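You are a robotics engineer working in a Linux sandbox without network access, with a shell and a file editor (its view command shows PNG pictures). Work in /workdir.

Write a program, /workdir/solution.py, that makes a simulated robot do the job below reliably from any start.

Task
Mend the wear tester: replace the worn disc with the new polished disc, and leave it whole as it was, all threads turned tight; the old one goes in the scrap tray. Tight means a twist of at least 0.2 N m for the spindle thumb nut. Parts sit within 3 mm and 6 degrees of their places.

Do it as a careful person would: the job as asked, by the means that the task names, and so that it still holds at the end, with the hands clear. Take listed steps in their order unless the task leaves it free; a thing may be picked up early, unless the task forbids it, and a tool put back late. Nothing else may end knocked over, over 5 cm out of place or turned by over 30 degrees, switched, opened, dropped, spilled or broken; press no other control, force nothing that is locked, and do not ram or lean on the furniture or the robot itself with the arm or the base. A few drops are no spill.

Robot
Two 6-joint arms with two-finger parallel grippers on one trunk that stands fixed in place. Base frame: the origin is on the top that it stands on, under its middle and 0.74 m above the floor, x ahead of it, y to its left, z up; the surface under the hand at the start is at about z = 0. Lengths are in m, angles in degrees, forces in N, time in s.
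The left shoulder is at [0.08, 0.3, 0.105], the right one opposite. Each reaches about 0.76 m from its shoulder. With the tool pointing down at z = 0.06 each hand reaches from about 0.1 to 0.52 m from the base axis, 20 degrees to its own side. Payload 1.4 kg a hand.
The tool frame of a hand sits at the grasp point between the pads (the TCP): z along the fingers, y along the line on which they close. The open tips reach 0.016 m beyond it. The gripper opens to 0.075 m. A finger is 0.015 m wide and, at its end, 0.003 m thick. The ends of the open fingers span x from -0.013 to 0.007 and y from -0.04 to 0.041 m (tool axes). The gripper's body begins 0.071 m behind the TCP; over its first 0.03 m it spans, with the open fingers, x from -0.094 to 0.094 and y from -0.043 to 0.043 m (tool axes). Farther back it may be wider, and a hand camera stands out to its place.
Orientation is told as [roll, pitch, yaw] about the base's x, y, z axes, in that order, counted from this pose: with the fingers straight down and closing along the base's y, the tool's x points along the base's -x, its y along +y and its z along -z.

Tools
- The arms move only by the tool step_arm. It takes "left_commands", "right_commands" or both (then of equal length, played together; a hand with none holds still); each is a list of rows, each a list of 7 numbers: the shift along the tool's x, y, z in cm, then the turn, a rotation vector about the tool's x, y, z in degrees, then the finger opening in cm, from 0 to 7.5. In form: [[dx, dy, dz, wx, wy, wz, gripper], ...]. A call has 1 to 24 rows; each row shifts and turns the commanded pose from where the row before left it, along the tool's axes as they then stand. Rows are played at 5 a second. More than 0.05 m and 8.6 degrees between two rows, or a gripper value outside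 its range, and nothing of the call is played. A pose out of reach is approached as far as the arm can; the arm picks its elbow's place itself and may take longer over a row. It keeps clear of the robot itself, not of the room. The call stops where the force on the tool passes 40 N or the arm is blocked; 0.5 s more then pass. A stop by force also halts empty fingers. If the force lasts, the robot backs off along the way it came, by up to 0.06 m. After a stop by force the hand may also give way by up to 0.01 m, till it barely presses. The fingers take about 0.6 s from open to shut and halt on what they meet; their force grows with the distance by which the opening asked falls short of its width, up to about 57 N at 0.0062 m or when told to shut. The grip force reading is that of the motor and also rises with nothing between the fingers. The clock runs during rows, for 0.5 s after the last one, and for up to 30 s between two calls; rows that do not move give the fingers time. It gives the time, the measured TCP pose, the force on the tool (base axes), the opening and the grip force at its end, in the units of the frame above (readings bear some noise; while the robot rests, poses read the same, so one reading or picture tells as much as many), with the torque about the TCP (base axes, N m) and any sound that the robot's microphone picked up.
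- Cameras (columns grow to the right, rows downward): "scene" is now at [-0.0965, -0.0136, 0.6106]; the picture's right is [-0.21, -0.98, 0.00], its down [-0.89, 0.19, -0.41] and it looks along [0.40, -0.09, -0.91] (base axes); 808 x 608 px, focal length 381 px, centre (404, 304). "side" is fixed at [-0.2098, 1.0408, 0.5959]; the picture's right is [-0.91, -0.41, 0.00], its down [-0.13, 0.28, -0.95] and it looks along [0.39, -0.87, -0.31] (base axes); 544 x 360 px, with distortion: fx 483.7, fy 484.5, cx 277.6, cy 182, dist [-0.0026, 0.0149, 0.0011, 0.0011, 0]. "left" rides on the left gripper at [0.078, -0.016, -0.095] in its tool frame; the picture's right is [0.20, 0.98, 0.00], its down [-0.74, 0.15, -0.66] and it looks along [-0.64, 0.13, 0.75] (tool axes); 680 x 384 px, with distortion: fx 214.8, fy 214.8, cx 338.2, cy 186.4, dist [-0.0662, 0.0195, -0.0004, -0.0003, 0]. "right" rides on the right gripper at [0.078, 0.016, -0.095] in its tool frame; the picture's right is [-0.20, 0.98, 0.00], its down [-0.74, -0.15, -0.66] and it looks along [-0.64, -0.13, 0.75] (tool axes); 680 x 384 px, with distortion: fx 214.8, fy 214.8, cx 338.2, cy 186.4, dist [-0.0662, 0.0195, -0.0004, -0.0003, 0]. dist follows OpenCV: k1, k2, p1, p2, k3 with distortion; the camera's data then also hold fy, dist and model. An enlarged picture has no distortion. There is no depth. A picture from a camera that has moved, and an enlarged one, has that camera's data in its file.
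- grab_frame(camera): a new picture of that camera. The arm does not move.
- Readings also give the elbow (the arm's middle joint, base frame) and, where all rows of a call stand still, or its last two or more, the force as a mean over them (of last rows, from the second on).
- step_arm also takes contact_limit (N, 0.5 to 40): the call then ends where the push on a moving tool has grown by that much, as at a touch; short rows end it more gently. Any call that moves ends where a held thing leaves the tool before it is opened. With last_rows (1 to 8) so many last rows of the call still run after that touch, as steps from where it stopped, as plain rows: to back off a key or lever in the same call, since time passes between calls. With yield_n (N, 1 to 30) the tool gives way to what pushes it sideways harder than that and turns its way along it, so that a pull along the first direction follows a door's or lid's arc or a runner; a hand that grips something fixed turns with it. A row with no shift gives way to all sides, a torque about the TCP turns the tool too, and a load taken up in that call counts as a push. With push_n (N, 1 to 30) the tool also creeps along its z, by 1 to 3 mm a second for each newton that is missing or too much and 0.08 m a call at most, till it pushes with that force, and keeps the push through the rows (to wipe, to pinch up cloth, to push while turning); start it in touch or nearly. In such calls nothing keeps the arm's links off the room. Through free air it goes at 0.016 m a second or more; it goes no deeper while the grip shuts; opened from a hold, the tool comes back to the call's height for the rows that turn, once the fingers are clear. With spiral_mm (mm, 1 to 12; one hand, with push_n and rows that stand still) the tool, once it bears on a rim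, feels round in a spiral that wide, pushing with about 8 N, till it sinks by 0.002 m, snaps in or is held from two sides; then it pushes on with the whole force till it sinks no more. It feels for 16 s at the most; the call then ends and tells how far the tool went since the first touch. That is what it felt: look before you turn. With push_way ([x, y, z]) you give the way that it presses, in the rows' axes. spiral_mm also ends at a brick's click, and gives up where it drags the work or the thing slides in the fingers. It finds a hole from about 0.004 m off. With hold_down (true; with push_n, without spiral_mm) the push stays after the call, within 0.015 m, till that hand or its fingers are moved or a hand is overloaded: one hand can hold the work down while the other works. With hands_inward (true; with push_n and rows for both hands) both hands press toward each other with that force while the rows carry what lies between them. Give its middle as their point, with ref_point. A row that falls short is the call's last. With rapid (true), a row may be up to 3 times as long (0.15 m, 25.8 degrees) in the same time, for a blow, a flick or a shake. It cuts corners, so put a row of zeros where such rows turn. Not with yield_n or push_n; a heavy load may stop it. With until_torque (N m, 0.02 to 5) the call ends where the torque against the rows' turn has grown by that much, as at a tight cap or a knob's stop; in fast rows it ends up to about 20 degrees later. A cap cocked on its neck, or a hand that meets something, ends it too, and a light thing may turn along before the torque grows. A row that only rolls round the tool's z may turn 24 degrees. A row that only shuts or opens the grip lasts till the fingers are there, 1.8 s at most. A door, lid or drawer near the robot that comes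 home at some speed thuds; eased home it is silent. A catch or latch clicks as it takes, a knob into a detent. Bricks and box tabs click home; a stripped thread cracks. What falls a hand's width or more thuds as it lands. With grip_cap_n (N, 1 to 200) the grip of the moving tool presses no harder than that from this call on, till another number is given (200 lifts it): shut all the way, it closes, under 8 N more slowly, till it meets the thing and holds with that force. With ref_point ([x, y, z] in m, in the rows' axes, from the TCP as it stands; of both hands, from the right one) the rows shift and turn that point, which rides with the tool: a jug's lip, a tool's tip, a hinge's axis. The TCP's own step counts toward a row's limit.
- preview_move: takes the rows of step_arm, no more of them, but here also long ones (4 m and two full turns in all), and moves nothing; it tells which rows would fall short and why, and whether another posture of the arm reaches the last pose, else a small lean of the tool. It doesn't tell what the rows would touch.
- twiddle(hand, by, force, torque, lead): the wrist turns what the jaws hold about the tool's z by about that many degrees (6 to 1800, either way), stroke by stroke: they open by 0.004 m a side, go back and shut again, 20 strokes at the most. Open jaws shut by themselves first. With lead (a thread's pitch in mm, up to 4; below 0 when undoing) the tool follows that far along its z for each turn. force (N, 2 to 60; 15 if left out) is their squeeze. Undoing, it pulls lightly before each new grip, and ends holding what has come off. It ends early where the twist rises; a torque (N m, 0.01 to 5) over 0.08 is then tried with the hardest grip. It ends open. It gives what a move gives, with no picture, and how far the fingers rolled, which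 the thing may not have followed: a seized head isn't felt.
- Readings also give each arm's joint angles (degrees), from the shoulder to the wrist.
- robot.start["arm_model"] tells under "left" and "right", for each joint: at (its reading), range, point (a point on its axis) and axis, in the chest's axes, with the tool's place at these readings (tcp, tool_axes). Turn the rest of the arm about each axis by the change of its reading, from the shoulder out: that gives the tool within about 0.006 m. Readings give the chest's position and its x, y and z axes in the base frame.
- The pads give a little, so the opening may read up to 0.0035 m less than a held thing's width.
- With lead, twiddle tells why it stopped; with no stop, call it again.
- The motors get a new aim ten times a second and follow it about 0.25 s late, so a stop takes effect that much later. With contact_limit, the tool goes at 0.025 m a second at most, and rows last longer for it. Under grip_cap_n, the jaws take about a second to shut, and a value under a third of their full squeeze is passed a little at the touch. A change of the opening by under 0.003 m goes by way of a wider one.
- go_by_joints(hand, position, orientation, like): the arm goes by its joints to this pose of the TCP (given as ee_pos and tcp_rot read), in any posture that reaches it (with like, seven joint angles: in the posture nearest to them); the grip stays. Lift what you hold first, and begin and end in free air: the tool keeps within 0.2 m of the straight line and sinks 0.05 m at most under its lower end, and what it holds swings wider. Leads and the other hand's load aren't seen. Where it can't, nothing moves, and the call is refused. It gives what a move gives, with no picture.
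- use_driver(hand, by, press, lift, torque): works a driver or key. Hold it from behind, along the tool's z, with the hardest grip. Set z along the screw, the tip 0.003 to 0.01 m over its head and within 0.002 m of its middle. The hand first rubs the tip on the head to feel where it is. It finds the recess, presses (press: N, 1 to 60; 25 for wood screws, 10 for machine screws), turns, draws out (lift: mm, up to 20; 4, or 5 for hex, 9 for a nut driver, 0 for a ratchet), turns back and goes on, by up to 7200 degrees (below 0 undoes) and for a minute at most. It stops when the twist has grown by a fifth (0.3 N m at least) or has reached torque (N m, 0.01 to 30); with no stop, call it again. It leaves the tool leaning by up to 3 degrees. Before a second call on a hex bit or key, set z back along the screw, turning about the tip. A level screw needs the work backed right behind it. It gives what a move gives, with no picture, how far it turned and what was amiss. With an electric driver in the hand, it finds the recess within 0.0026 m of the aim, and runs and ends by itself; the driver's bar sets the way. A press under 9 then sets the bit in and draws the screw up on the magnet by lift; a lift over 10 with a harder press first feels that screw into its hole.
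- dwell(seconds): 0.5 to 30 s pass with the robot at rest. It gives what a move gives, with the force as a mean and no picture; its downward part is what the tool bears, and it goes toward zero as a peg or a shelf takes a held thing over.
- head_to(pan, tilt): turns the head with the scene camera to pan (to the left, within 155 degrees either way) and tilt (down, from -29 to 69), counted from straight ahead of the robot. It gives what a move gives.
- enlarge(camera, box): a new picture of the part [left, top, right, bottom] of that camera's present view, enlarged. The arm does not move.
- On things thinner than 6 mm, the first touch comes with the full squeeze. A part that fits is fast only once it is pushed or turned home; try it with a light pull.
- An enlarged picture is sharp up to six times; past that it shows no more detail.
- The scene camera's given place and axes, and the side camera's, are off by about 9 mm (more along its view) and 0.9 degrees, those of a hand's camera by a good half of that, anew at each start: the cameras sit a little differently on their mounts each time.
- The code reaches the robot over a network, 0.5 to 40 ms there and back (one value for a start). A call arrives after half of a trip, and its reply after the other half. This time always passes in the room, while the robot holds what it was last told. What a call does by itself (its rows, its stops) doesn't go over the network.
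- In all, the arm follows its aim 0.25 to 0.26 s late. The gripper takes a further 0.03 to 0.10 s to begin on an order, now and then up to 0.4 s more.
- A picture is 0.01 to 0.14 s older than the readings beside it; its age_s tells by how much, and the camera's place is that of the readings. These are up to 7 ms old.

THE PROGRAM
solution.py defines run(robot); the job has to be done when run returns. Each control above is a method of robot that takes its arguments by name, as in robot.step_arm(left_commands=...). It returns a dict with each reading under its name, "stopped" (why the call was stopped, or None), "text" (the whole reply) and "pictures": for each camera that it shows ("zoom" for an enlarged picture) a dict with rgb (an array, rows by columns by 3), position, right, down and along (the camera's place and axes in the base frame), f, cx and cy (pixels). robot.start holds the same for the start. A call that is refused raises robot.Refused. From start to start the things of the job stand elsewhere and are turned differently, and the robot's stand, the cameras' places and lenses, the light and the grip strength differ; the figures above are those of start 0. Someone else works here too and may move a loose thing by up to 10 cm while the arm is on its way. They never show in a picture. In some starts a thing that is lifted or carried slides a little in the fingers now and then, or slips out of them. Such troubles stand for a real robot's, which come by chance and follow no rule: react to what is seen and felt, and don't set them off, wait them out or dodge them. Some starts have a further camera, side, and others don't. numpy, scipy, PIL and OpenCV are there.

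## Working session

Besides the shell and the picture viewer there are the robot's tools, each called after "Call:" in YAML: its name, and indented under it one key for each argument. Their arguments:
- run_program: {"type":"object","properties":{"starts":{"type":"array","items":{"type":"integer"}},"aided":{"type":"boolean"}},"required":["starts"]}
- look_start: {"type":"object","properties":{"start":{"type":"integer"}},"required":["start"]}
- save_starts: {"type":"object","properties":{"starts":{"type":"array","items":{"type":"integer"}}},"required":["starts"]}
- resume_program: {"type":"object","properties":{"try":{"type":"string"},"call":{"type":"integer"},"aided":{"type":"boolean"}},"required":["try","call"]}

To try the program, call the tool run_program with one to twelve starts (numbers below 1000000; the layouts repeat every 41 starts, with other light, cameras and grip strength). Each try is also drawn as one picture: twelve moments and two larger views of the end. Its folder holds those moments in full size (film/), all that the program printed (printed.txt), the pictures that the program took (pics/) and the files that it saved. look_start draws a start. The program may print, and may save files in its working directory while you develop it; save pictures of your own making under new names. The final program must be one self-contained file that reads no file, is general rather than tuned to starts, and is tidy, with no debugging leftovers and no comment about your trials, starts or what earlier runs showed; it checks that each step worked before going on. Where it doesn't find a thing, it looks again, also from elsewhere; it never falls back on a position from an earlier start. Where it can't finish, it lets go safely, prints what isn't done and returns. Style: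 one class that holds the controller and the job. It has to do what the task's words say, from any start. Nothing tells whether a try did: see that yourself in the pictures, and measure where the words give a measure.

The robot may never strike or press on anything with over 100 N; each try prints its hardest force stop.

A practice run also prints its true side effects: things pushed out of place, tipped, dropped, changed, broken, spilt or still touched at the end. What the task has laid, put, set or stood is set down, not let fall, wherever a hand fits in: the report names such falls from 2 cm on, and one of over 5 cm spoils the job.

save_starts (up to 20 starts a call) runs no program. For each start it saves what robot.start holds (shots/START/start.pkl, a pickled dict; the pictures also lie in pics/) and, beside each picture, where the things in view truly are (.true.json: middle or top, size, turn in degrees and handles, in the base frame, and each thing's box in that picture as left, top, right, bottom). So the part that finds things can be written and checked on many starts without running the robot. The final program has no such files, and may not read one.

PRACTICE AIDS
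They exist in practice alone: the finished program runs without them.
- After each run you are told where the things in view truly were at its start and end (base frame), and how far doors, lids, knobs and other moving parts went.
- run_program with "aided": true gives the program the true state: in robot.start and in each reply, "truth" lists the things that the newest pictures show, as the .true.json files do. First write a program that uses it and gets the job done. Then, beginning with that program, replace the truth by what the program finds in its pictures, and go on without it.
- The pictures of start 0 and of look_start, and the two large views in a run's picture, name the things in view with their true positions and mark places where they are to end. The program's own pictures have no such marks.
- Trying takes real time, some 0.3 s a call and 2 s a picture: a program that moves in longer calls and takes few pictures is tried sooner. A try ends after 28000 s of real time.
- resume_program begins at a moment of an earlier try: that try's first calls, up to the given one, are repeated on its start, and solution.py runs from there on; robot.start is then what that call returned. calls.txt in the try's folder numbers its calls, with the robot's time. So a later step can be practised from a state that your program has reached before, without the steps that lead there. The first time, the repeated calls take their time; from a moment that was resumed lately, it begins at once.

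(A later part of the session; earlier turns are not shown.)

Call:
run_program:
  starts: [301,327,302,304,306,308,310,312,314,316,318,320]

```text
start 301: the simulator could not run this start; take another

start 327: the program ran to its end; ended at 598 s after 390 calls; force stops 0; side effects: none; picture: runs/042_start327/film.png
truly, at the start (base frame, m): wear tester base middle [0.205, -0.067, 0.055], turned -139.0 degrees; polished disc middle [0.28, -0.287, 0.02], turned -71.0 degrees; clamp washer middle [0.216, -0.064, 0.07], turned -139.0 degrees; pin bridge middle [0.21, -0.069, 0.105], turned -139.0 degrees; wear pin middle [0.198, -0.079, 0.117], turned -139.0 degrees; pin weight middle [0.198, -0.079, 0.148], turned -139.0 degrees; spindle thumb nut middle [0.216, -0.064, 0.081], turned -139.0 degrees; worn disc middle [0.216, -0.064, 0.062], turned -139.0 degrees; scrap tray floor top [0.408, 0.205, 0.004], turned -53.0 degrees; leaflet middle [0.519, -0.229, 0.133], turned -82.0 degrees; scrap tray middle [0.408, 0.205, 0.014], turned -53.0 degrees; disc stand middle [0.28, -0.287, 0.012], turned -71.0 degrees
truly, at the end (base frame, m): wear tester base middle [0.205, -0.067, 0.055], turned -139.0 degrees; polished disc middle [0.215, -0.064, 0.062], turned -9.0 degrees; clamp washer middle [0.215, -0.064, 0.07], turned -129.0 degrees; pin bridge middle [0.209, -0.069, 0.105], turned -139.0 degrees; wear pin middle [0.198, -0.079, 0.117], turned -139.0 degrees; pin weight middle [0.199, -0.079, 0.148], turned -138.0 degrees; spindle thumb nut middle [0.216, -0.064, 0.081], turned 22.0 degrees; worn disc middle [0.411, 0.207, 0.008], turned -53.0 degrees; scrap tray floor top [0.408, 0.205, 0.004], turned -53.0 degrees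; disc stand middle [0.278, -0.287, 0.012], turned -71.0 degrees; yellow exposure panel middle [0.236, -0.793, 0.068], turned -90.0 degrees; scrap tray middle [0.408, 0.205, 0.014], turned -53.0 degrees; purple exposure panel middle [0.308, -0.793, 0.068], turned -90.0 degrees; leaflet middle [0.519, -0.229, 0.133], turned -82.0 degrees; green exposure panel middle [0.236, -0.855, 0.068], turned -90.0 degrees; red exposure panel middle [0.308, -0.855, 0.068], turned -90.0 degrees
calls 390 t 598.2 cpu 55

start 302: the program ran to its end; ended at 616 s after 386 calls; force stops 0; side effects: none; picture: runs/042_start302/film.png
truly, at the start (base frame, m): wear tester base middle [0.304, -0.08, 0.055], turned -103.0 degrees; polished disc middle [0.208, -0.339, 0.02], turned -81.0 degrees; clamp washer middle [0.311, -0.071, 0.07], turned -103.0 degrees; pin bridge middle [0.309, -0.079, 0.105], turned -103.0 degrees; wear pin middle [0.306, -0.094, 0.117], turned -103.0 degrees; pin weight middle [0.306, -0.094, 0.148], turned -103.0 degrees; spindle thumb nut middle [0.311, -0.071, 0.081], turned -103.0 degrees; worn disc middle [0.311, -0.071, 0.062], turned -103.0 degrees; scrap tray floor top [0.262, 0.149, 0.004], turned -80.0 degrees; disc stand middle [0.208, -0.339, 0.012], turned -81.0 degrees; leaflet middle [0.461, -0.429, 0.133], turned -91.0 degrees; scrap tray middle [0.262, 0.149, 0.014], turned -80.0 degrees
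truly, at the end (base frame, m): wear tester base middle [0.304, -0.08, 0.055], turned -103.0 degrees; polished disc middle [0.311, -0.071, 0.062], turned 43.0 degrees; clamp washer middle [0.311, -0.071, 0.07], turned -102.0 degrees; pin bridge middle [0.309, -0.079, 0.105], turned -103.0 degrees; wear pin middle [0.306, -0.094, 0.117], turned -102.0 degrees; pin weight middle [0.305, -0.095, 0.148], turned -91.0 degrees; spindle thumb nut middle [0.311, -0.071, 0.081], turned 50.0 degrees; worn disc middle [0.265, 0.149, 0.008], turned -80.0 degrees; scrap tray floor top [0.262, 0.149, 0.004], turned -81.0 degrees; disc stand middle [0.208, -0.339, 0.012], turned -81.0 degrees; leaflet middle [0.461, -0.429, 0.133], turned -91.0 degrees; scrap tray middle [0.262, 0.149, 0.014], turned -81.0 degrees; yellow exposure panel middle [0.236, -0.893, 0.068], turned -90.0 degrees
calls 386 t 616.2 cpu 72

start 304: the program ran to its end; ended at 617 s after 389 calls; force stops 0; side effects: none; picture: runs/042_start304/film.png
truly, at the start (base frame, m): wear tester base middle [0.217, -0.116, 0.055], turned -108.0 degrees; polished disc middle [0.222, -0.308, 0.02], turned -81.0 degrees; clamp washer middle [0.225, -0.108, 0.07], turned -108.0 degrees; pin bridge middle [0.222, -0.116, 0.105], turned -108.0 degrees; wear pin middle [0.217, -0.13, 0.117], turned -108.0 degrees; pin weight middle [0.217, -0.13, 0.148], turned -108.0 degrees; spindle thumb nut middle [0.225, -0.108, 0.081], turned -108.0 degrees; worn disc middle [0.225, -0.108, 0.062], turned -108.0 degrees; scrap tray floor top [0.394, 0.11, 0.004], turned -86.0 degrees; leaflet middle [0.542, -0.432, 0.133], turned -80.0 degrees; disc stand middle [0.222, -0.308, 0.012], turned -81.0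 degrees; scrap tray middle [0.394, 0.11, 0.014], turned -86.0 degrees
truly, at the end (base frame, m): wear tester base middle [0.217, -0.116, 0.055], turned -108.0 degrees; polished disc middle [0.225, -0.109, 0.062], turned -89.0 degrees; clamp washer middle [0.225, -0.109, 0.07], turned -119.0 degrees; pin bridge middle [0.222, -0.116, 0.105], turned -108.0 degrees; wear pin middle [0.218, -0.13, 0.117], turned -107.0 degrees; pin weight middle [0.218, -0.129, 0.148], turned -118.0 degrees; spindle thumb nut middle [0.225, -0.108, 0.081], turned 43.0 degrees; worn disc middle [0.396, 0.109, 0.008], turned -77.0 degrees; scrap tray floor top [0.394, 0.11, 0.004], turned -86.0 degrees; disc stand middle [0.221, -0.308, 0.012], turned -81.0 degrees; leaflet middle [0.542, -0.432, 0.133], turned -80.0 degrees; scrap tray middle [0.394, 0.11, 0.014], turned -86.0 degrees
calls 389 t 616.6 cpu 60

start 306: the program ran to its end; ended at 641 s after 402 calls; force stops 0; side effects: none; picture: runs/042_start306/film.png
truly, at the start (base frame, m): wear tester base middle [0.293, -0.119, 0.055], turned -49.0 degrees; polished disc middle [0.363, -0.377, 0.02], turned -76.0 degrees; clamp washer middle [0.29, -0.109, 0.07], turned -49.0 degrees; pin bridge middle [0.295, -0.115, 0.105], turned -49.0 degrees; wear pin middle [0.305, -0.126, 0.117], turned -49.0 degrees; pin weight middle [0.305, -0.126, 0.148], turned -49.0 degrees; worn disc middle [0.29, -0.109, 0.062], turned -49.0 degrees; scrap tray floor top [0.471, 0.098, 0.004], turned -88.0 degrees; disc stand middle [0.363, -0.377, 0.012], turned -76.0 degrees; leaflet middle [0.562, -0.342, 0.133], turned -89.0 degrees; scrap tray middle [0.471, 0.098, 0.014], turned -88.0 degrees
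truly, at the end (base frame, m): wear tester base middle [0.292, -0.119, 0.055], turned -49.0 degrees; polished disc middle [0.29, -0.109, 0.062], turned -69.0 degrees; clamp washer middle [0.29, -0.108, 0.07], turned -49.0 degrees; pin bridge middle [0.295, -0.114, 0.105], turned -49.0 degrees; wear pin middle [0.305, -0.125, 0.117], turned -49.0 degrees; pin weight middle [0.307, -0.126, 0.148], turned -46.0 degrees; worn disc middle [0.472, 0.098, 0.008], turned 3.0 degrees; scrap tray floor top [0.469, 0.097, 0.004], turned -88.0 degrees; disc stand middle [0.362, -0.376, 0.012], turned -76.0 degrees; leaflet middle [0.562, -0.342, 0.133], turned -89.0 degrees
Setback: the weight slipped out of the fingers
calls 402 t 641.0 cpu 68

start 308: the program ran to its end; ended at 590 s after 383 calls; force stops 0; side effects: none; picture: runs/042_start308/film.png
truly, at the start (base frame, m): wear tester base middle [0.302, -0.131, 0.055], turned -104.0 degrees; polished disc middle [0.358, -0.39, 0.02], turned -64.0 degrees; clamp washer middle [0.309, -0.123, 0.07], turned -104.0 degrees; pin bridge middle [0.307, -0.131, 0.105], turned -104.0 degrees; wear pin middle [0.304, -0.145, 0.117], turned -104.0 degrees; pin weight middle [0.304, -0.145, 0.148], turned -104.0 degrees; spindle thumb nut middle [0.309, -0.123, 0.081], turned -104.0 degrees; worn disc middle [0.309, -0.123, 0.062], turned -104.0 degrees; scrap tray floor top [0.349, 0.124, 0.004], turned -117.0 degrees; disc stand middle [0.358, -0.39, 0.012], turned -64.0 degrees; leaflet middle [0.568, -0.275, 0.133], turned -88.0 degrees; scrap tray middle [0.349, 0.124, 0.014], turned -117.0 degrees
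truly, at the end (base frame, m): wear tester base middle [0.302, -0.131, 0.055], turned -104.0 degrees; polished disc middle [0.31, -0.123, 0.062], turned 10.0 degrees; clamp washer middle [0.309, -0.123, 0.07], turned -95.0 degrees; pin bridge middle [0.308, -0.13, 0.105], turned -104.0 degrees; wear pin middle [0.304, -0.145, 0.117], turned -109.0 degrees; pin weight middle [0.303, -0.146, 0.148], turned -98.0 degrees; spindle thumb nut middle [0.309, -0.123, 0.081], turned 56.0 degrees; worn disc middle [0.351, 0.123, 0.008], turned -25.0 degrees; scrap tray floor top [0.349, 0.124, 0.004], turned -117.0 degrees; disc stand middle [0.357, -0.389, 0.012], turned -64.0 degrees; scrap tray middle [0.349, 0.124, 0.014], turned -117.0 degrees; leaflet middle [0.568, -0.275, 0.133], turned -88.0 degrees; yellow exposure panel middle [0.236, -0.893, 0.068], turned -90.0 degrees
calls 383 t 590.5 cpu 51

start 310: the program ran to its end; ended at 793 s after 456 calls; force stops 0; side effects: none; picture: runs/042_start310/film.png
truly, at the start (base frame, m): wear tester base middle [0.357, -0.085, 0.055], turned -80.0 degrees; polished disc middle [0.211, -0.221, 0.02], turned -96.0 degrees; clamp washer middle [0.36, -0.074, 0.07], turned -80.0 degrees; pin bridge middle [0.362, -0.082, 0.105], turned -80.0 degrees; wear pin middle [0.364, -0.097, 0.117], turned -80.0 degrees; pin weight middle [0.364, -0.097, 0.148], turned -80.0 degrees; spindle thumb nut middle [0.36, -0.074, 0.081], turned -80.0 degrees; worn disc middle [0.36, -0.074, 0.062], turned -80.0 degrees; scrap tray floor top [0.321, 0.173, 0.004], turned -103.0 degrees; scrap tray middle [0.321, 0.173, 0.014], turned -103.0 degrees; leaflet middle [0.508, -0.436, 0.133], turned -89.0 degrees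; disc stand middle [0.211, -0.221, 0.012], turned -96.0 degrees
truly, at the end (base frame, m): wear tester base middle [0.357, -0.085, 0.055], turned -80.0 degrees; polished disc middle [0.36, -0.074, 0.062], turned -110.0 degrees; clamp washer middle [0.36, -0.074, 0.07], turned -81.0 degrees; pin bridge middle [0.362, -0.082, 0.105], turned -80.0 degrees; wear pin middle [0.365, -0.097, 0.117], turned 121.0 degrees; pin weight middle [0.367, -0.096, 0.148], turned -90.0 degrees; spindle thumb nut middle [0.36, -0.074, 0.081], turned 41.0 degrees; worn disc middle [0.322, 0.174, 0.008], turned -92.0 degrees; scrap tray floor top [0.321, 0.172, 0.004], turned -103.0 degrees; leaflet middle [0.508, -0.436, 0.133], turned -89.0 degrees; disc stand middle [0.21, -0.221, 0.012], turned -96.0 degrees; scrap tray middle [0.321, 0.172, 0.014], turned -103.0 degrees; yellow exposure panel middle [0.236, -0.843, 0.068], turned -90.0 degrees; purple exposure panel middle [0.308, -0.843, 0.068], turned -90.0 degrees
Setback: the pin is not where it was
calls 456 t 792.7 cpu 142

start 312: the program ran to its end; ended at 609 s after 388 calls; force stops 0; side effects: none; picture: runs/042_start312/film.png
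truly, at the start (base frame, m): wear tester base middle [0.266, -0.05, 0.055], turned -88.0 degrees; polished disc middle [0.374, -0.245, 0.02], turned -79.0 degrees; clamp washer middle [0.27, -0.04, 0.07], turned -88.0 degrees; pin bridge middle [0.271, -0.048, 0.105], turned -88.0 degrees; wear pin middle [0.271, -0.063, 0.117], turned -88.0 degrees; pin weight middle [0.271, -0.063, 0.148], turned -88.0 degrees; spindle thumb nut middle [0.27, -0.04, 0.081], turned -88.0 degrees; worn disc middle [0.27, -0.04, 0.062], turned -88.0 degrees; scrap tray floor top [0.467, 0.218, 0.004], turned -68.0 degrees; disc stand middle [0.374, -0.245, 0.012], turned -79.0 degrees; scrap tray middle [0.467, 0.218, 0.014], turned -68.0 degrees; leaflet middle [0.556, -0.316, 0.133], turned -90.0 degrees
truly, at the end (base frame, m): wear tester base middle [0.266, -0.05, 0.055], turned -88.0 degrees; polished disc middle [0.271, -0.04, 0.062], turned -28.0 degrees; clamp washer middle [0.27, -0.04, 0.07], turned -87.0 degrees; pin bridge middle [0.271, -0.048, 0.105], turned -88.0 degrees; wear pin middle [0.272, -0.063, 0.117], turned -89.0 degrees; pin weight middle [0.274, -0.064, 0.148], turned -88.0 degrees; spindle thumb nut middle [0.27, -0.04, 0.081], turned 78.0 degrees; worn disc middle [0.468, 0.219, 0.008], turned -48.0 degrees; scrap tray floor top [0.467, 0.218, 0.004], turned -68.0 degrees; disc stand middle [0.371, -0.245, 0.012], turned -79.0 degrees; yellow exposure panel middle [0.236, -0.793, 0.068], turned -90.0 degrees; leaflet middle [0.556, -0.316, 0.133], turned -90.0 degrees; purple exposure panel middle [0.308, -0.793, 0.068], turned -90.0 degrees; scrap tray middle [0.467, 0.218, 0.014], turned -68.0 degrees; green exposure panel middle [0.236,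 -0.855, 0.068], turned -90.0 degrees
calls 388 t 608.5 cpu 55

start 314: the program ran to its end; ended at 639 s after 411 calls; force stops 0; side effects: none; picture: runs/042_start314/film.png
truly, at the start (base frame, m): wear tester base middle [0.252, -0.116, 0.055], turned -73.0 degrees; polished disc middle [0.226, -0.369, 0.02], turned -62.0 degrees; clamp washer middle [0.254, -0.105, 0.07], turned -73.0 degrees; pin bridge middle [0.256, -0.112, 0.105], turned -73.0 degrees; wear pin middle [0.26, -0.127, 0.117], turned -73.0 degrees; pin weight middle [0.26, -0.127, 0.148], turned -73.0 degrees; spindle thumb nut middle [0.254, -0.105, 0.081], turned -73.0 degrees; worn disc middle [0.254, -0.105, 0.062], turned -73.0 degrees; scrap tray floor top [0.322, 0.122, 0.004], turned -62.0 degrees; scrap tray middle [0.322, 0.122, 0.014], turned -62.0 degrees; leaflet middle [0.545, -0.465, 0.133], turned -82.0 degrees; disc stand middle [0.226, -0.369, 0.012], turned -62.0 degrees
truly, at the end (base frame, m): wear tester base middle [0.252, -0.116, 0.055], turned -73.0 degrees; polished disc middle [0.254, -0.105, 0.062], turned -3.0 degrees; clamp washer middle [0.254, -0.105, 0.07], turned -72.0 degrees; pin bridge middle [0.256, -0.113, 0.105], turned -73.0 degrees; wear pin middle [0.261, -0.128, 0.117], turned -73.0 degrees; pin weight middle [0.262, -0.128, 0.148], turned -73.0 degrees; spindle thumb nut middle [0.254, -0.105, 0.081], turned 40.0 degrees; worn disc middle [0.323, 0.122, 0.008], turned -31.0 degrees; scrap tray floor top [0.322, 0.122, 0.004], turned -62.0 degrees; disc stand middle [0.224, -0.369, 0.012], turned -62.0 degrees; leaflet middle [0.545, -0.465, 0.133], turned -82.0 degrees; scrap tray middle [0.322, 0.122,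 0.014], turned -62.0 degrees
Setback: the nut did not catch the thread
calls 411 t 639.5 cpu 64

start 316: the program ran to its end; ended at 629 s after 403 calls; force stops 0; side effects: none; picture: runs/042_start316/film.png
truly, at the start (base frame, m): wear tester base middle [0.343, -0.175, 0.055], turned 0.0 degrees; polished disc middle [0.551, -0.296, 0.02], turned -82.0 degrees; clamp washer middle [0.333, -0.17, 0.07], turned 0.0 degrees; pin bridge middle [0.341, -0.17, 0.105], turned 0.0 degrees; wear pin middle [0.356, -0.17, 0.117], turned 0.0 degrees; pin weight middle [0.356, -0.17, 0.148], turned 0.0 degrees; spindle thumb nut middle [0.333, -0.17, 0.081], turned 0.0 degrees; worn disc middle [0.333, -0.17, 0.062], turned 0.0 degrees; scrap tray floor top [0.239, 0.105, 0.004], turned -12.0 degrees; disc stand middle [0.551, -0.296, 0.012], turned -82.0 degrees; scrap tray middle [0.239, 0.105, 0.014], turned -12.0 degrees; leaflet middle [0.77, -0.198, 0.133], turned -54.0 degrees
truly, at the end (base frame, m): wear tester base middle [0.343, -0.175, 0.055], turned 0.0 degrees; polished disc middle [0.334, -0.17, 0.062], turned -36.0 degrees; clamp washer middle [0.334, -0.17, 0.07], turned 0.0 degrees; pin bridge middle [0.341, -0.17, 0.105], turned 0.0 degrees; wear pin middle [0.356, -0.17, 0.117], turned 0.0 degrees; pin weight middle [0.356, -0.169, 0.148], turned 1.0 degrees; spindle thumb nut middle [0.333, -0.17, 0.081], turned -23.0 degrees; worn disc middle [0.24, 0.102, 0.008], turned -12.0 degrees; scrap tray floor top [0.239, 0.105, 0.004], turned -12.0 degrees; scrap tray middle [0.239, 0.105, 0.014], turned -12.0 degrees; disc stand middle [0.547, -0.294, 0.012], turned -83.0 degrees
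Setback: the worn disc slipped out of the fingers
Setback: the new disc slipped out of the fingers
calls 403 t 628.8 cpu 66

start 318: the program ran to its end; ended at 648 s after 408 calls; force stops 0; side effects: none; picture: runs/042_start318/film.png
truly, at the start (base frame, m): wear tester base middle [0.279, -0.047, 0.055], turned -73.0 degrees; polished disc middle [0.215, -0.255, 0.02], turned -58.0 degrees; clamp washer middle [0.28, -0.036, 0.07], turned -73.0 degrees; pin bridge middle [0.283, -0.043, 0.105], turned -73.0 degrees; wear pin middle [0.287, -0.058, 0.117], turned -73.0 degrees; pin weight middle [0.287, -0.058, 0.148], turned -73.0 degrees; spindle thumb nut middle [0.28, -0.036, 0.081], turned -73.0 degrees; worn disc middle [0.28, -0.036, 0.062], turned -73.0 degrees; scrap tray floor top [0.26, 0.178, 0.004], turned -127.0 degrees; leaflet middle [0.486, -0.311, 0.133], turned -91.0 degrees; scrap tray middle [0.26, 0.178, 0.014], turned -127.0 degrees; disc stand middle [0.215, -0.255, 0.012], turned -58.0 degrees
truly, at the end (base frame, m): wear tester base middle [0.279, -0.047, 0.055], turned -73.0 degrees; polished disc middle [0.28, -0.036, 0.062], turned -44.0 degrees; clamp washer middle [0.281, -0.036, 0.07], turned -104.0 degrees; pin bridge middle [0.283, -0.044, 0.105], turned -73.0 degrees; wear pin middle [0.288, -0.058, 0.117], turned -74.0 degrees; pin weight middle [0.289, -0.058, 0.148], turned -86.0 degrees; spindle thumb nut middle [0.28, -0.036, 0.081], turned -82.0 degrees; worn disc middle [0.261, 0.179, 0.008], turned -17.0 degrees; scrap tray floor top [0.26, 0.178, 0.004], turned -127.0 degrees; disc stand middle [0.213, -0.255, 0.012], turned -58.0 degrees; leaflet middle [0.486, -0.311, 0.133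], turned -91.0 degrees; scrap tray middle [0.26, 0.178, 0.014], turned -127.0 degrees; yellow exposure panel middle [0.236, -0.793, 0.068], turned -90.0 degrees; purple exposure panel middle [0.308, -0.793, 0.068], turned -90.0 degrees; green exposure panel middle [0.236, -0.855, 0.068], turned -90.0 degrees
Setback: the nut slipped out of the fingers
calls 408 t 648.5 cpu 82

start 320: the program ran to its end; ended at 621 s after 389 calls; force stops 0; side effects: none; picture: runs/042_start320/film.png
truly, at the start (base frame, m): wear tester base middle [0.317, -0.108, 0.055], turned -133.0 degrees; polished disc middle [0.25, -0.387, 0.02], turned -121.0 degrees; clamp washer middle [0.328, -0.104, 0.07], turned -133.0 degrees; pin bridge middle [0.322, -0.11, 0.105], turned -133.0 degrees; wear pin middle [0.312, -0.121, 0.117], turned -133.0 degrees; pin weight middle [0.312, -0.121, 0.148], turned -133.0 degrees; spindle thumb nut middle [0.328, -0.104, 0.081], turned -133.0 degrees; worn disc middle [0.328, -0.104, 0.062], turned -133.0 degrees; scrap tray floor top [0.337, 0.12, 0.004], turned -123.0 degrees; disc stand middle [0.25, -0.387, 0.012], turned -121.0 degrees; leaflet middle [0.523, -0.465, 0.133], turned -91.0 degrees; scrap tray middle [0.337, 0.12, 0.014], turned -123.0 degrees
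truly, at the end (base frame, m): wear tester base middle [0.317, -0.108, 0.055], turned -133.0 degrees; polished disc middle [0.327, -0.104, 0.062], turned -113.0 degrees; clamp washer middle [0.327, -0.104, 0.07], turned -133.0 degrees; pin bridge middle [0.322, -0.11, 0.105], turned -133.0 degrees; wear pin middle [0.312, -0.121, 0.117], turned -136.0 degrees; pin weight middle [0.313, -0.12, 0.148], turned -126.0 degrees; spindle thumb nut middle [0.328, -0.104, 0.081], turned 27.0 degrees; worn disc middle [0.336, 0.119, 0.008], turned -113.0 degrees; scrap tray floor top [0.337, 0.12, 0.004], turned -123.0 degrees; disc stand middle [0.248, -0.386, 0.012], turned -121.0 degrees; leaflet middle [0.523, -0.465, 0.133], turned -91.0 degrees; scrap tray middle [0.337, 0.12, 0.014], turned -123.0 degrees; yellow exposure panel middle [0.236, -0.893, 0.068], turned -90.0 degrees
calls 389 t 620.9 cpu 70
```

```bash
cd /workdir/dev; for r in ../runs/042_start*; do [ -f $r/log.txt ] && echo $(basename $r) $(grep twist $r/log.txt | tail -4 | awk '{print $3}'); done; cat ../runs/042_start310/printed.txt | tail -12 | cut -c1-300; grep -n "==\|!!" ../runs/042_start310/log.txt
```

```text
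042_start302 0.09 0.17 0.3 0.6
042_start304 0.08 0.18 0.4 0.87
042_start306 0.13 0.14 0.32 0.55
042_start308 0.12 0.21 0.44 0.82
042_start310 0.04 0.09 0.18 0.48
042_start312 -0.01 0.14 0.16 0.49
042_start314 0.1 0.11 0.27 0.53
042_start316 0.07 0.15 0.32 0.46
042_start318 0.08 0.15 0.24 0.47
042_start320 0.17 0.26 0.25 0.64
042_start327 0.06 0.19 0.33 0.6
Setback: the pin is not where it was
calls 456 t 792.7 cpu 142
23:== weight -> table #15 t=24.8
38:== bridge -> table #32 t=52.6
53:== nut -> table #53 t=96.6
116:== washer -> table #148 t=248.5
131:== worn disc -> tray #164 t=274.4
156:== new disc -> tester #191 t=315.7
176:== washer -> tester #216 t=361.0
195:== nut -> tester #238 t=395.5
258:== bridge -> tester #332 t=540.4
278:!! #357 the pin is not where it was
279:!! back off #357
281:== bridge -> tester #359 t=589.4
313:== weight -> pin #370 t=634.4
314:== pin -> bridge #370 t=634.4
```

View /workdir/runs/042_start310/film.png

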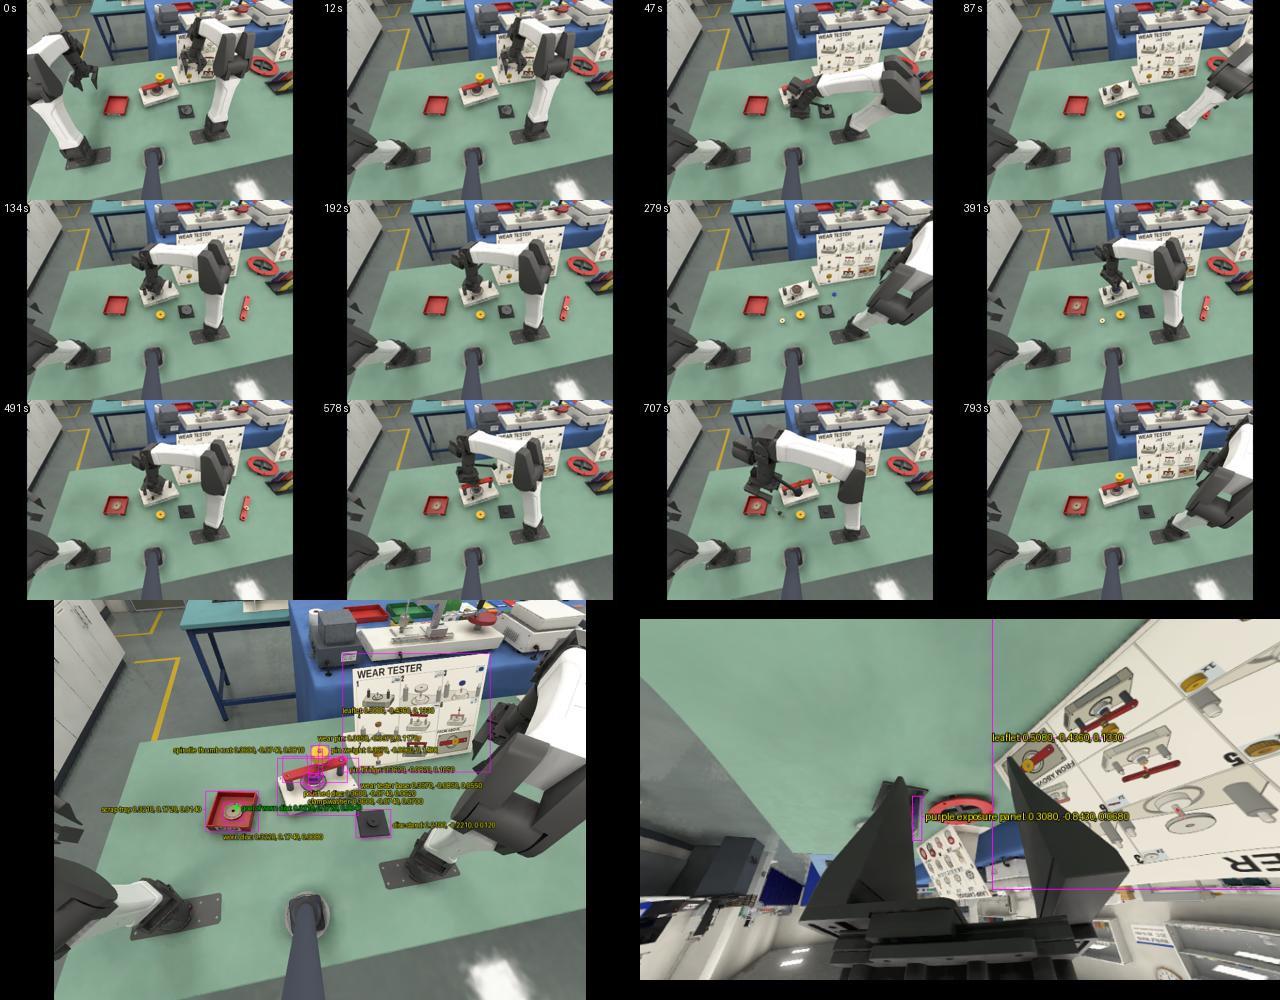

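```bash
cd /workdir/dev; sed -n 258,345p ../runs/042_start310/log.txt | cut -c1-175; grep -c heard ../runs/042_start*/log.txt | tr '\n' ' '
```

```text
== bridge -> tester #332 t=540.4
  plan merit 7.7 right [-68 281  18  -9   5  27] w 28 down 0->0 cpu 0.0
  #334 travel right [-68 281 143  -9   5  27] cpu 2.5 gaps [31. 11.] from [15. 61.] to [36. 67.] n 34
  #335 fit93 look_at ['pin', 'TABLE'] d[-0.3 -0.3 -0.7|1.2 0.4 0.1] share 0.70 n 139 merit 0.34 ev 35
  #336 descend z 40.5 calls 1 miss[-1.5 1.7 -0.7|-0.4 0.4 -0.1] trim[-0.8 -1.8 4.2|-0.1 -0.1 0.0] F[-0.5, -0.4, 0.2]
  #337 fit94 look_at ['pin', 'TABLE'] d[0.5 1.3 -0.2|0.7 -0.0 0.1] share 0.63 n 129 merit 0.30 ev 27
  #338 descend z 18.5 calls 1 miss[0.5 0.1 0.1|0.1 0.1 -0.0] trim[-2.4 -0.0 3.5|-0.5 0.3 -0.0] F[-1.7, 3.5, 2.6]
  #339 fingers 0 gap 27.7 force 56.7 F[-0.1, -0.3, 1.9]
  #341 fit95 look_at_load ['bridge'] d[-0.2 -0.2 0.7|-0.2 -0.2 -0.3] share 0.94 n 192 merit 0.53 ev 79
  #343 travel right [ 40 371 173 -11   8  59] cpu 2.0 gaps [34. 14.] from [24. 66.] to [34. 49.] n 34
  #344 fit96 look_at ['new disc', 'TABLE'] d[-1.1 -1.3 -0.5|0.4 0.0 -0.5] share 0.85 n 259 merit 0.52 ev 108
  #345 fit97 look_at_load ['bridge'] d[0.1 0.1 -0.2|-0.1 0.1 -0.0] share 0.77 n 166 merit 0.43 ev 58
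  #346 descend z 139.8 calls 1 miss[-1.5 -2.9 -1.0|-0.1 0.1 -0.5] trim[1.0 2.5 7.3|-0.2 -0.6 0.4] F[-1.0, -2.0, -2.6]
  #347 fit98 look_at ['new disc', 'TABLE'] d[-0.0 -0.3 0.8|0.1 -0.0 0.3] share 0.83 n 241 merit 0.54 ev 109
  #349 descend z 130.8 calls 2 miss[-0.1 -0.3 -0.7|-0.1 0.0 0.1] trim[-0.5 -1.1 10.2|0.0 -1.1 -0.2] F[0.7, 1.9, 0.2]
  #352 touch high -0.2 off[0.7 -0.9 0.1|0.2 -0.7 0.0]
  #353 fingers 48 gap 47.7 force 0.1 F[-1.1, -0.5, -1.7]
  #355 fit99 look_at ['new disc', 'TABLE'] d[1.4 1.1 -1.6|-0.1 -0.2 -0.5] share 0.63 n 342 merit 0.42 ev 125
  #356 fit100 identify ['bridge'] d[-0.5 0.1 0.4|-0.0 -0.9 -0.4] share 0.50 n 55 merit 0.26 ev 12 tilt 1 z 93
  #357 fit101 identify ['pin'] d[-0.1 -0.0 0.0|0.9 -1.7 -9.2] share 0.19 n 28 merit 0.06 ev -20 tilt 2 z 66
!! #357 the pin is not where it was
!! back off #357
  #358 fingers 68 gap 67.8 force 0.0 F[1.4, 0.9, 0.1]
== bridge -> tester #359 t=589.4
  #360 travel right [ 36 356 200 -16   0   0] cpu 0.1 gaps [31. 43.] from [39. 45.] to [31. 79.] n 15
  #361 fit102 look_at ['new disc', 'TABLE'] d[1.0 -3.4 -0.4|-0.7 -0.1 -0.1] share 0.82 n 487 merit 0.44 ev 152
  #362 fit108 identify ['pin'] d[-0.0 -0.1 -0.1|2.0 0.1 -12.4] share 0.15 n 23 merit 0.05 ev -21 tilt 2 z 68
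  #362 fit106 identify ['pin'] d[-0.1 0.1 0.1|-0.5 -3.2 3.2] share 0.07 n 11 merit 0.04 ev -23 tilt 3 z 64
  #362 fit103 identify ['pin'] d[-0.1 -0.0 0.0|0.4 -0.9 -12.5] share 0.16 n 25 merit 0.04 ev -24 tilt 1 z 58
  identify 30 guesses cpu 6.7
  #364 fit142 identify ['pin'] d[2.2 0.7 -0.2|-0.3 -0.2 -1.7] share 0.86 n 222 merit 0.49 ev 86 tilt 84 z 44
  #364 fit156 identify ['pin'] d[1.2 -2.0 0.5|-6.2 4.2 -2.1] share 0.49 n 116 merit 0.23 ev 13 tilt 78 z 39
  #364 fit141 identify ['pin'] d[1.4 -0.0 0.2|1.8 0.5 2.8] share 0.48 n 119 merit 0.21 ev 6 tilt 82 z 42
  identify 30 guesses cpu 8.1
  #365 fit179 identify ['pin'] d[0.0 0.0 0.0|0.0 0.0 0.0] share 0.00 n 0 merit 0.00 ev -32 tilt 84 z -0
  #365 fit163 identify ['pin'] d[1.4 6.1 0.0|0.1 0.0 -12.9] share 0.01 n 1 merit 0.00 ev -34 tilt 84 z 0
  #365 fit164 identify ['pin'] d[0.3 6.4 -0.1|0.1 -0.1 -13.9] share 0.01 n 1 merit 0.00 ev -35 tilt 84 z -0
  identify 30 guesses cpu 7.0
  #366 fit208 identify ['pin'] d[0.2 12.7 -0.0|-0.3 -0.0 11.4] share 0.15 n 22 merit 0.05 ev -20 tilt 84 z -0
  #366 fit209 identify ['pin'] d[1.2 8.9 -0.0|-0.1 0.0 4.7] share 0.12 n 17 merit 0.05 ev -21 tilt 84 z -0
  #366 fit210 identify ['pin'] d[4.4 2.1 0.1|-0.1 0.3 7.8] share 0.15 n 24 merit 0.05 ev -22 tilt 84 z -0
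  identify 30 guesses cpu 7.2
  #367 fit241 identify ['pin'] d[8.6 7.2 -0.0|0.2 0.0 -1.9] share 0.23 n 60 merit 0.13 ev -16 tilt 84 z -0
  #367 fit233 identify ['pin'] d[9.8 7.4 -0.3|1.5 0.1 2.4] share 0.26 n 60 merit 0.11 ev -18 tilt 83 z -2
  #367 fit238 identify ['pin'] d[-4.9 -6.4 0.3|-1.1 0.9 -2.2] share 0.23 n 59 merit 0.11 ev -22 tilt 83 z -1
  identify 30 guesses cpu 7.8
  #367 examine pin table mid [ 0.29  -0.039  0.055] tilt 84 yaw -174 | truth None tilt None yaw None
  #368 travel right [ 49 308 125   0   0   0] cpu 0.0 gaps [30. 92.] from [66. 79.] to [ 30. 127.] n 8
  #369 fit253 look_at ['new disc', 'TABLE'] d[-0.2 -1.0 2.6|-0.4 -0.4 0.7] share 0.88 n 745 merit 0.55 ev 309
  #370 fit254 identify ['pin'] d[-0.2 0.1 0.1|-0.8 0.3 -0.1] share 0.83 n 203 merit 0.46 ev 72 tilt 85 z 44
  #370 fit264 identify ['pin'] d[-0.2 0.1 0.1|-0.7 0.2 -1.8] share 0.83 n 203 merit 0.46 ev 72 tilt 85 z 44
  #370 fit278 identify ['pin'] d[-1.0 -0.3 -0.5|6.2 5.7 7.2] share 0.56 n 115 merit 0.33 ev 33 tilt 91 z 44
  identify 31 guesses cpu 7.6
  #370 examined mid [ 0.29  -0.039  0.055] tilt 84 yaw -174 sh 0.83 sc 25.3 True |  truth None tilt None yaw None
  #370 found pin table mid [ 0.29  -0.039  0.055] tilt 84 yaw -174 | truth None tilt None yaw None
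== weight -> pin #370 t=634.4
== pin -> bridge #370 t=634.4
  plan merit -0.9 left [-56 405  64 -40  -1 -24] w 22 down 84->84 cpu 0.2
  #371 travel right [-50 200 210 -20   0   0] cpu 0.6 gaps [35.  9.] from [ 28. 122.] to [158.   9.] n 23
  way gaps [10. 32.] from [152.  14.] to [ 10. 129.] n 24
  #373 travel left [-56 366 110 -40  -1 -24] cpu 0.3 gaps [10. 32.] from [152.  14.] to [ 10. 129.] n 24
  #374 fit285 look_at ['new disc', 'TABLE'] d[-1.3 -0.2 4.7|-0.8 -0.6 0.1] share 0.79 n 626 merit 0.46 ev 212
  #375 fit286 look_at ['pin', 'TABLE'] d[-0.9 2.7 -1.7|0.8 0.4 -0.3] share 0.88 n 158 merit 0.46 ev 57
  #376 descend z 80.8 calls 1 miss[1.6 -0.5 2.5|-0.5 0.2 0.1] trim[0.1 -0.4 -4.4|0.3 0.0 -0.3] F[-1.4, 0.8, -0.5]
  #377 fit287 look_at ['new disc', 'TABLE'] d[1.0 -0.3 1.9|0.1 0.8 0.2] share 0.83 n 469 merit 0.47 ev 160
  #378 fit288 look_at ['pin', 'TABLE'] d[0.4 -1.8 -0.6|0.5 -0.2 0.1] share 0.77 n 111 merit 0.44 ev 44
  #381 descend z 64.1 calls 3 miss[-2.8 4.8 -4.2|0.9 0.3 -0.3] trim[1.9 -2.6 -5.7|0.1 0.4 0.3] F[-0.2, -0.3, 3.0]
  #382 fingers 0 gap 20.2 force 56.3 F[-1.6, 1.5, 2.1]
  #384 fit289 look_at_load ['pin'] d[-1.0 0.7 0.5|-0.3 -0.8 0.0] share 0.49 n 48 merit 0.21 ev 5
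  parking [-57 299  26   2  40  92] 84->84 cpu 3.9
  #387 travel left [-57 299  94   2  40  92] cpu 0.6 gaps [23. 91.] from [ 22. 148.] to [ 35. 137.] n 28
  #388 descend z 66.2 calls 1 miss[-0.1 -0.9 -0.6|-0.2 0.1 -0.1] trim[1.6 0.8 -1.2|0.5 -0.3 -0.1] F[-1.8, 2.1, 0.3]
  #394 touch high -11.1 off[0.0 -0.6 -10.6|0.4 -0.4 -0.2]
  #395 fingers 42 gap 42.0 force 0.2 F[-0.3, -0.8, 1.1]
  #396 examine pin table mid [0.223 0.049 0.012] tilt 84 yaw -61 | truth None tilt None yaw None
  #398 travel left [ 50 200 210 -20   0   0] cpu 0.2 gaps [17. 13.] from [ 13. 124.] to [149.  13.] n 33
  #400 travel right [ 65 385  82   0   0   0] cpu 1.3 gaps [27. 16.] from [156.  16.] to [ 27. 146.] n 29
  #401 fit309 identify ['pin'] d[10.3 -1.1 -8.1|0.8 -1.5 1.5] share 0.83 n 178 merit 0.40 ev 51 tilt 86 z -7
  #401 fit294 identify ['pin'] d[9.6 -1.6 -7.2|-6.3 6.5 -0.9] share 0.54 n 120 merit 0.27 ev 20 tilt 93 z -6
  #401 fit310 identify ['pin'] d[10.0 -1.7 -7.0|2.6 1.0 -6.1] share 0.59 n 134 merit 0.26 ev 19 tilt 85 z -6
  identify 31 guesses cpu 7.0
  #401 examined mid [0.233 0.047 0.011] tilt 84 yaw -63 sh 0.83 sc 18.0 True |  truth None tilt None yaw None
  plan merit 1.1 right [ 64 384  18 -35 -16 -21] w 22 down 84->84 cpu 0.1
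  #402 travel right [ 67 351  66 -34 -18 -23] cpu 0.0 gaps [ 20. 100.] from [ 32. 148.] to [ 20. 100.] n 9
  #403 fit321 look_at ['pin', 'TABLE'] d[2.0 2.3 -1.8|0.7 -0.2 -2.0] share 0.89 n 162 merit 0.45 ev 54
  #404 descend z 35.3 calls 1 miss[1.0 1.8 0.8|0.3 -0.3 -0.1] trim[-0.8 -1.0 0.8|-0.4 0.1 -0.0] F[-0.6, -0.9, 0.4]
  #405 fit322 look_at ['pin', 'TABLE'] d[-0.4 -1.1 0.7|1.0 -0.6 0.3] share 0.83 n 124 merit 0.42 ev 41
  #408 descend z 18.0 calls 3 miss[-2.8 -3.1 -1.3|-0.5 0.4 0.3] trim[2.2 0.7 0.4|-0.3 -0.4 0.1] F[-0.5, -0.8, 1.0]
../runs/042_start302/log.txt:0 ../runs/042_start304/log.txt:0 ../runs/042_start306/log.txt:0 ../runs/042_start308/log.txt:0 ../runs/042_start310/log.txt:0 ../runs/042_start312/log.txt:0 ../runs/042_start314/log.txt:0 ../runs/042_start316/log.txt:0 ../runs/042_start318/log.txt:0 ../runs/042_start320/log.txt:0 ../runs/042_start327/log.txt:0 
```

```bash
cd /workdir/dev; sed -n 38,53p ../runs/042_start310/log.txt | cut -c1-150; python3 sf.py 042_start310 -93 -94 -95 -96 -97 -98 -99 -101 -142
```

```text
== bridge -> table #32 t=52.6
  plan merit 8.0 right [ 40 372 111  -5   9  59] w 28 down 0->0 cpu 0.0
  #33 travel right [ 40 372 209 -17   9  59] cpu 0.1 gaps [37. 43.] from [18. 84.] to [40. 43.] n 14
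  #34 fit19 look_at ['worn disc', 'TABLE'] d[1.0 3.5 1.2|0.6 0.2 0.1] share 0.63 n 338 merit 0.43 ev 131
  #35 descend z 133.5 calls 1 miss[-2.4 0.6 -1.5|-0.0 0.2 -0.0] trim[2.8 -1.8 1.3|-0.3 -0.1 0.2] F[-1.9, -1.4, -0.9]
  #36 fit20 look_at ['worn disc', 'TABLE'] d[-0.3 -1.2 2.0|-0.1 0.3 0.3] share 0.72 n 344 merit 0.45 ev 131
  #38 descend z 111.5 calls 2 miss[-0.8 0.8 0.2|-0.0 -0.2 -0.2] trim[-0.6 0.4 1.8|0.2 -0.1 0.4] F[5.2, 5.6, 2.7]
  #39 fingers 0 gap 27.5 force 57.1 F[1.8, 1.7, 0.9]
  #41 fit21 look_at_load ['bridge'] d[0.1 0.1 -0.1|0.0 -0.1 0.1] share 0.76 n 156 merit 0.43 ev 55
  parking [-68 282  17  -9   5  28] 0->0 cpu 1.4
  #44 travel right [-68 282  92  -9   5  28] cpu 1.6 gaps [43. 13.] from [43. 49.] to [45. 70.] n 33
  #45 descend z 63.9 calls 1 miss[-0.0 -1.1 1.3|0.0 0.3 -0.0] trim[-1.8 -0.1 2.4|-0.4 0.0 -0.3] F[0.3, -0.9, 0.5]
  #50 touch high 3.1 off[-0.4 1.2 3.5|0.1 -0.2 -0.4]
  #51 fingers 48 gap 47.7 force 0.0 F[1.3, -0.2, 2.2]
  #53 fit22 look_at ['pin', 'TABLE'] d[-0.4 0.0 0.8|-0.0 -0.3 -0.3] share 0.65 n 130 merit 0.33 ev 32
== nut -> table #53 t=96.6
```

View /workdir/dev/m.png

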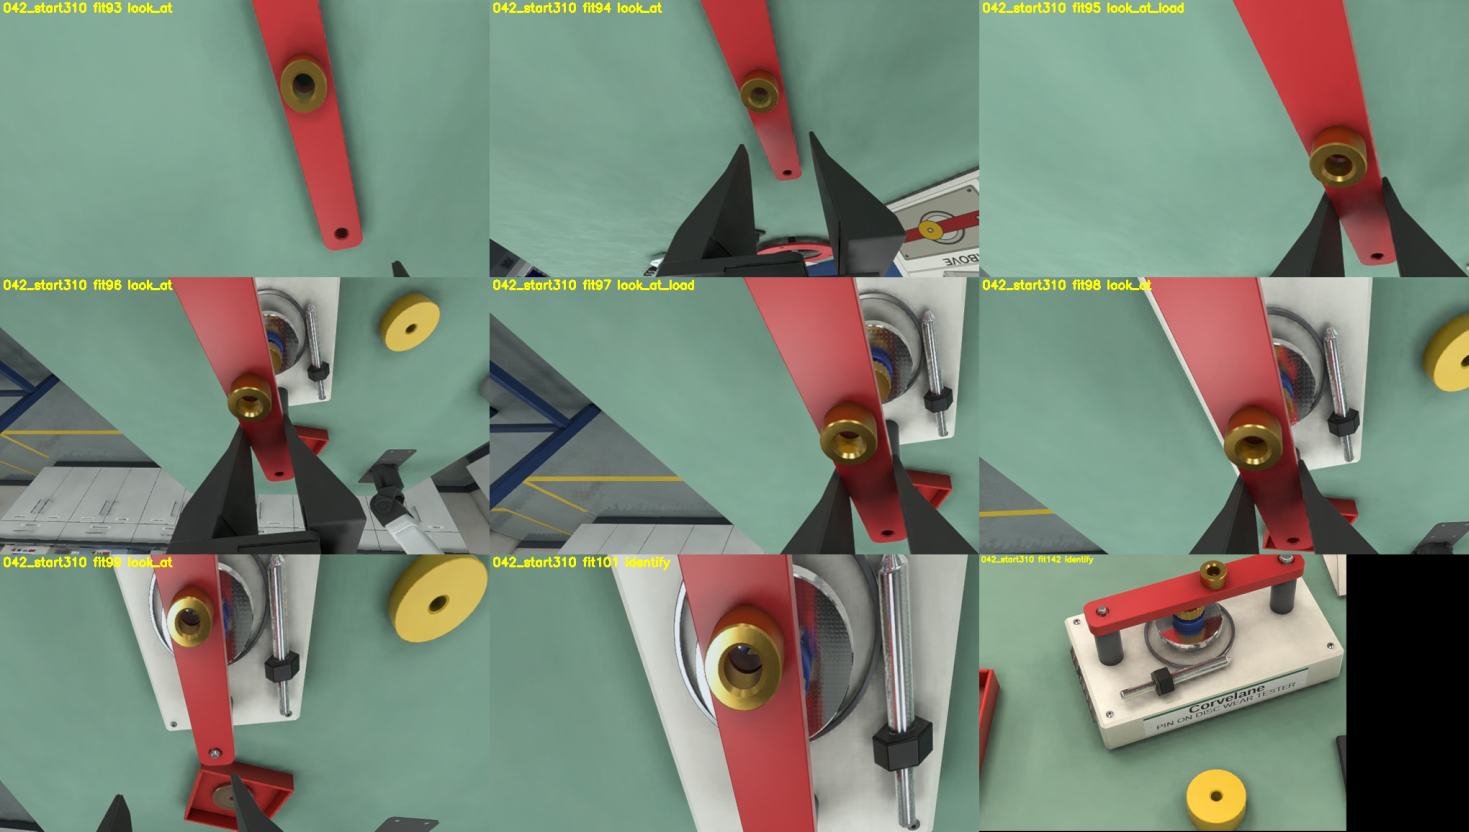

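```bash
cd /workdir/dev; sed -n 23,38p ../runs/042_start310/log.txt | cut -c1-170; python3 sf.py 042_start310 -15 -16 -17 -18 -19 -21; grep -h -A8 "== weight -> table" ../runs/042_start3*/log.txt | grep "plan\|look_at_load\|fingers 0" | cut -c1-120 | head -36
```

```text
== weight -> table #15 t=24.8
  plan merit 10.4 right [ 36 350 156 -25   2   4] w 48 down 0->0 cpu 0.1
  #17 travel right [ 36 350 208 -25   2   4] cpu 0.9 gaps [ 31. -12.] from [146. -16.] to [31. 74.] n 25
  #18 fit15 look_at ['worn disc', 'TABLE'] d[-1.4 -0.4 -0.7|0.3 0.1 -0.0] share 0.87 n 570 merit 0.47 ev 187
  #19 descend z 178.5 calls 1 miss[-1.9 -1.9 2.5|0.1 -0.6 -0.1] trim[1.7 1.6 -1.0|-0.3 0.1 -0.1] F[2.1, 1.5, 1.6]
  #20 fit16 look_at ['worn disc', 'TABLE'] d[-0.2 -0.1 -0.1|0.0 0.0 -0.0] share 0.82 n 611 merit 0.44 ev 190
  #21 descend z 156.5 calls 1 miss[-0.2 -0.3 -0.5|0.2 -0.1 0.0] trim[-0.2 -0.2 1.6|-0.2 -0.5 -0.2] F[6.2, 3.2, 3.6]
  #22 fingers 0 gap 47.5 force 56.7 F[1.2, 0.1, 0.1]
  #24 fit17 look_at_load ['weight'] d[1.2 0.1 -1.1|-0.1 -1.0 0.0] share 0.86 n 172 merit 0.43 ev 55
  parking [ 59 261  20 -21  12  28] 0->0 cpu 0.5
  #26 travel right [ 59 261  60 -21  12  28] cpu 0.1 gaps [31. 76.] from [16. 87.] to [40. 76.] n 16
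  #27 descend z 31.9 calls 1 miss[-0.3 -0.5 0.2|-0.0 -0.0 -0.2] trim[4.3 7.1 4.4|1.6 -0.9 0.5] F[-0.1, 0.6, -2.5]
  #29 touch high 1.2 off[2.8 3.7 1.3|0.7 -0.5 0.3]
  #30 fingers 68 gap 67.6 force 0.0 F[0.5, -0.6, 1.1]
  #32 fit18 look_at ['weight', 'TABLE'] d[0.6 -0.1 -0.4|1.0 0.5 -0.0] share 0.81 n 174 merit 0.41 ev 54
== bridge -> table #32 t=52.6
  plan merit 10.6 right [ 41 317 156 -20  -1  -3] w 48 down 0->0 cpu 0.1
  #22 fingers 0 gap 47.1 force 56.9 F[0.3, 0.8, 0.3]
  #24 fit16 look_at_load ['weight'] d[0.4 0.3 0.0|-0.1 -0.7 0.0] share 0.95 n 180 merit 0.46 ev 58
  plan merit 10.6 right [ 49 228 156 -20   5  13] w 48 down 0->0 cpu 0.2
  #23 fingers 0 gap 46.8 force 56.2 F[0.0, 1.7, 0.4]
  #25 fit14 look_at_load ['weight'] d[0.5 0.1 -0.6|0.3 -0.6 -0.1] share 0.83 n 158 merit 0.35 ev 36
  plan merit 10.6 right [ 32 295 156 -20  -1  -2] w 48 down 0->0 cpu 0.1
  #21 fingers 0 gap 46.7 force 50.1 F[1.0, 0.8, 1.1]
  #23 fit18 look_at_load ['weight'] d[0.2 0.1 -0.3|0.0 -0.6 -0.0] share 0.93 n 179 merit 0.44 ev 56
  plan merit 10.6 right [ 34 286 156 -20   0   1] w 48 down 0->0 cpu 0.1
  #21 fingers 0 gap 46.8 force 54.8 F[0.4, 0.3, -0.5]
  #23 fit17 look_at_load ['weight'] d[0.2 0.3 -0.5|0.1 -0.7 -0.1] share 0.85 n 164 merit 0.43 ev 54
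  plan merit 10.4 right [ 36 350 156 -25   2   4] w 48 down 0->0 cpu 0.1
  #22 fingers 0 gap 47.5 force 56.7 F[1.2, 0.1, 0.1]
  #24 fit17 look_at_load ['weight'] d[1.2 0.1 -1.1|-0.1 -1.0 0.0] share 0.86 n 172 merit 0.43 ev 55
  plan merit 10.6 right [ 48 316 156 -20   1   3] w 48 down 0->0 cpu 0.1
  #22 fingers 0 gap 46.8 force 58.7 F[1.2, -0.2, 2.4]
  #24 fit13 look_at_load ['weight'] d[0.4 0.2 -0.3|-0.2 -0.8 0.1] share 0.88 n 165 merit 0.42 ev 50
  plan merit 10.6 right [ 40 270 156 -20  -1  -3] w 48 down 0->0 cpu 0.1
  #24 fingers 0 gap 47.2 force 54.2 F[0.4, -0.2, 0.4]
  #26 fit15 look_at_load ['weight'] d[0.2 0.2 -0.5|0.4 -0.5 -0.1] share 0.89 n 166 merit 0.45 ev 56
  plan merit 10.6 right [ 23 311 156 -20  -1  -4] w 48 down 0->0 cpu 0.1
  #24 fingers 0 gap 46.8 force 52.4 F[0.5, -0.2, 0.9]
  #26 fit21 look_at_load ['weight'] d[1.1 0.1 -1.0|-0.9 -0.0 0.3] share 0.79 n 148 merit 0.33 ev 32
  plan merit 10.6 right [ 46 330 156 -20   0   1] w 48 down 0->0 cpu 0.1
  #22 fingers 0 gap 47.5 force 50.0 F[1.0, 1.5, 0.8]
  #24 fit18 look_at_load ['weight'] d[0.4 0.1 -0.6|-0.0 -0.6 -0.0] share 0.86 n 172 merit 0.42 ev 53
  plan merit 10.6 right [ 37 307 156 -20   0   1] w 48 down 0->0 cpu 0.2
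  #24 fingers 0 gap 46.7 force 52.0 F[0.3, 0.2, 1.1]
  #26 fit19 look_at_load ['weight'] d[0.0 0.1 -0.8|0.0 -0.5 -0.0] share 0.93 n 174 merit 0.42 ev 50
  plan merit 10.6 right [ 59 247 156 -20   1   2] w 48 down 0->0 cpu 0.2
  #23 fingers 0 gap 46.8 force 57.1 F[0.2, 1.3, -0.4]
  #25 fit15 look_at_load ['weight'] d[0.6 0.2 -1.3|0.1 -0.7 -0.0] share 0.79 n 150 merit 0.37 ev 40
```

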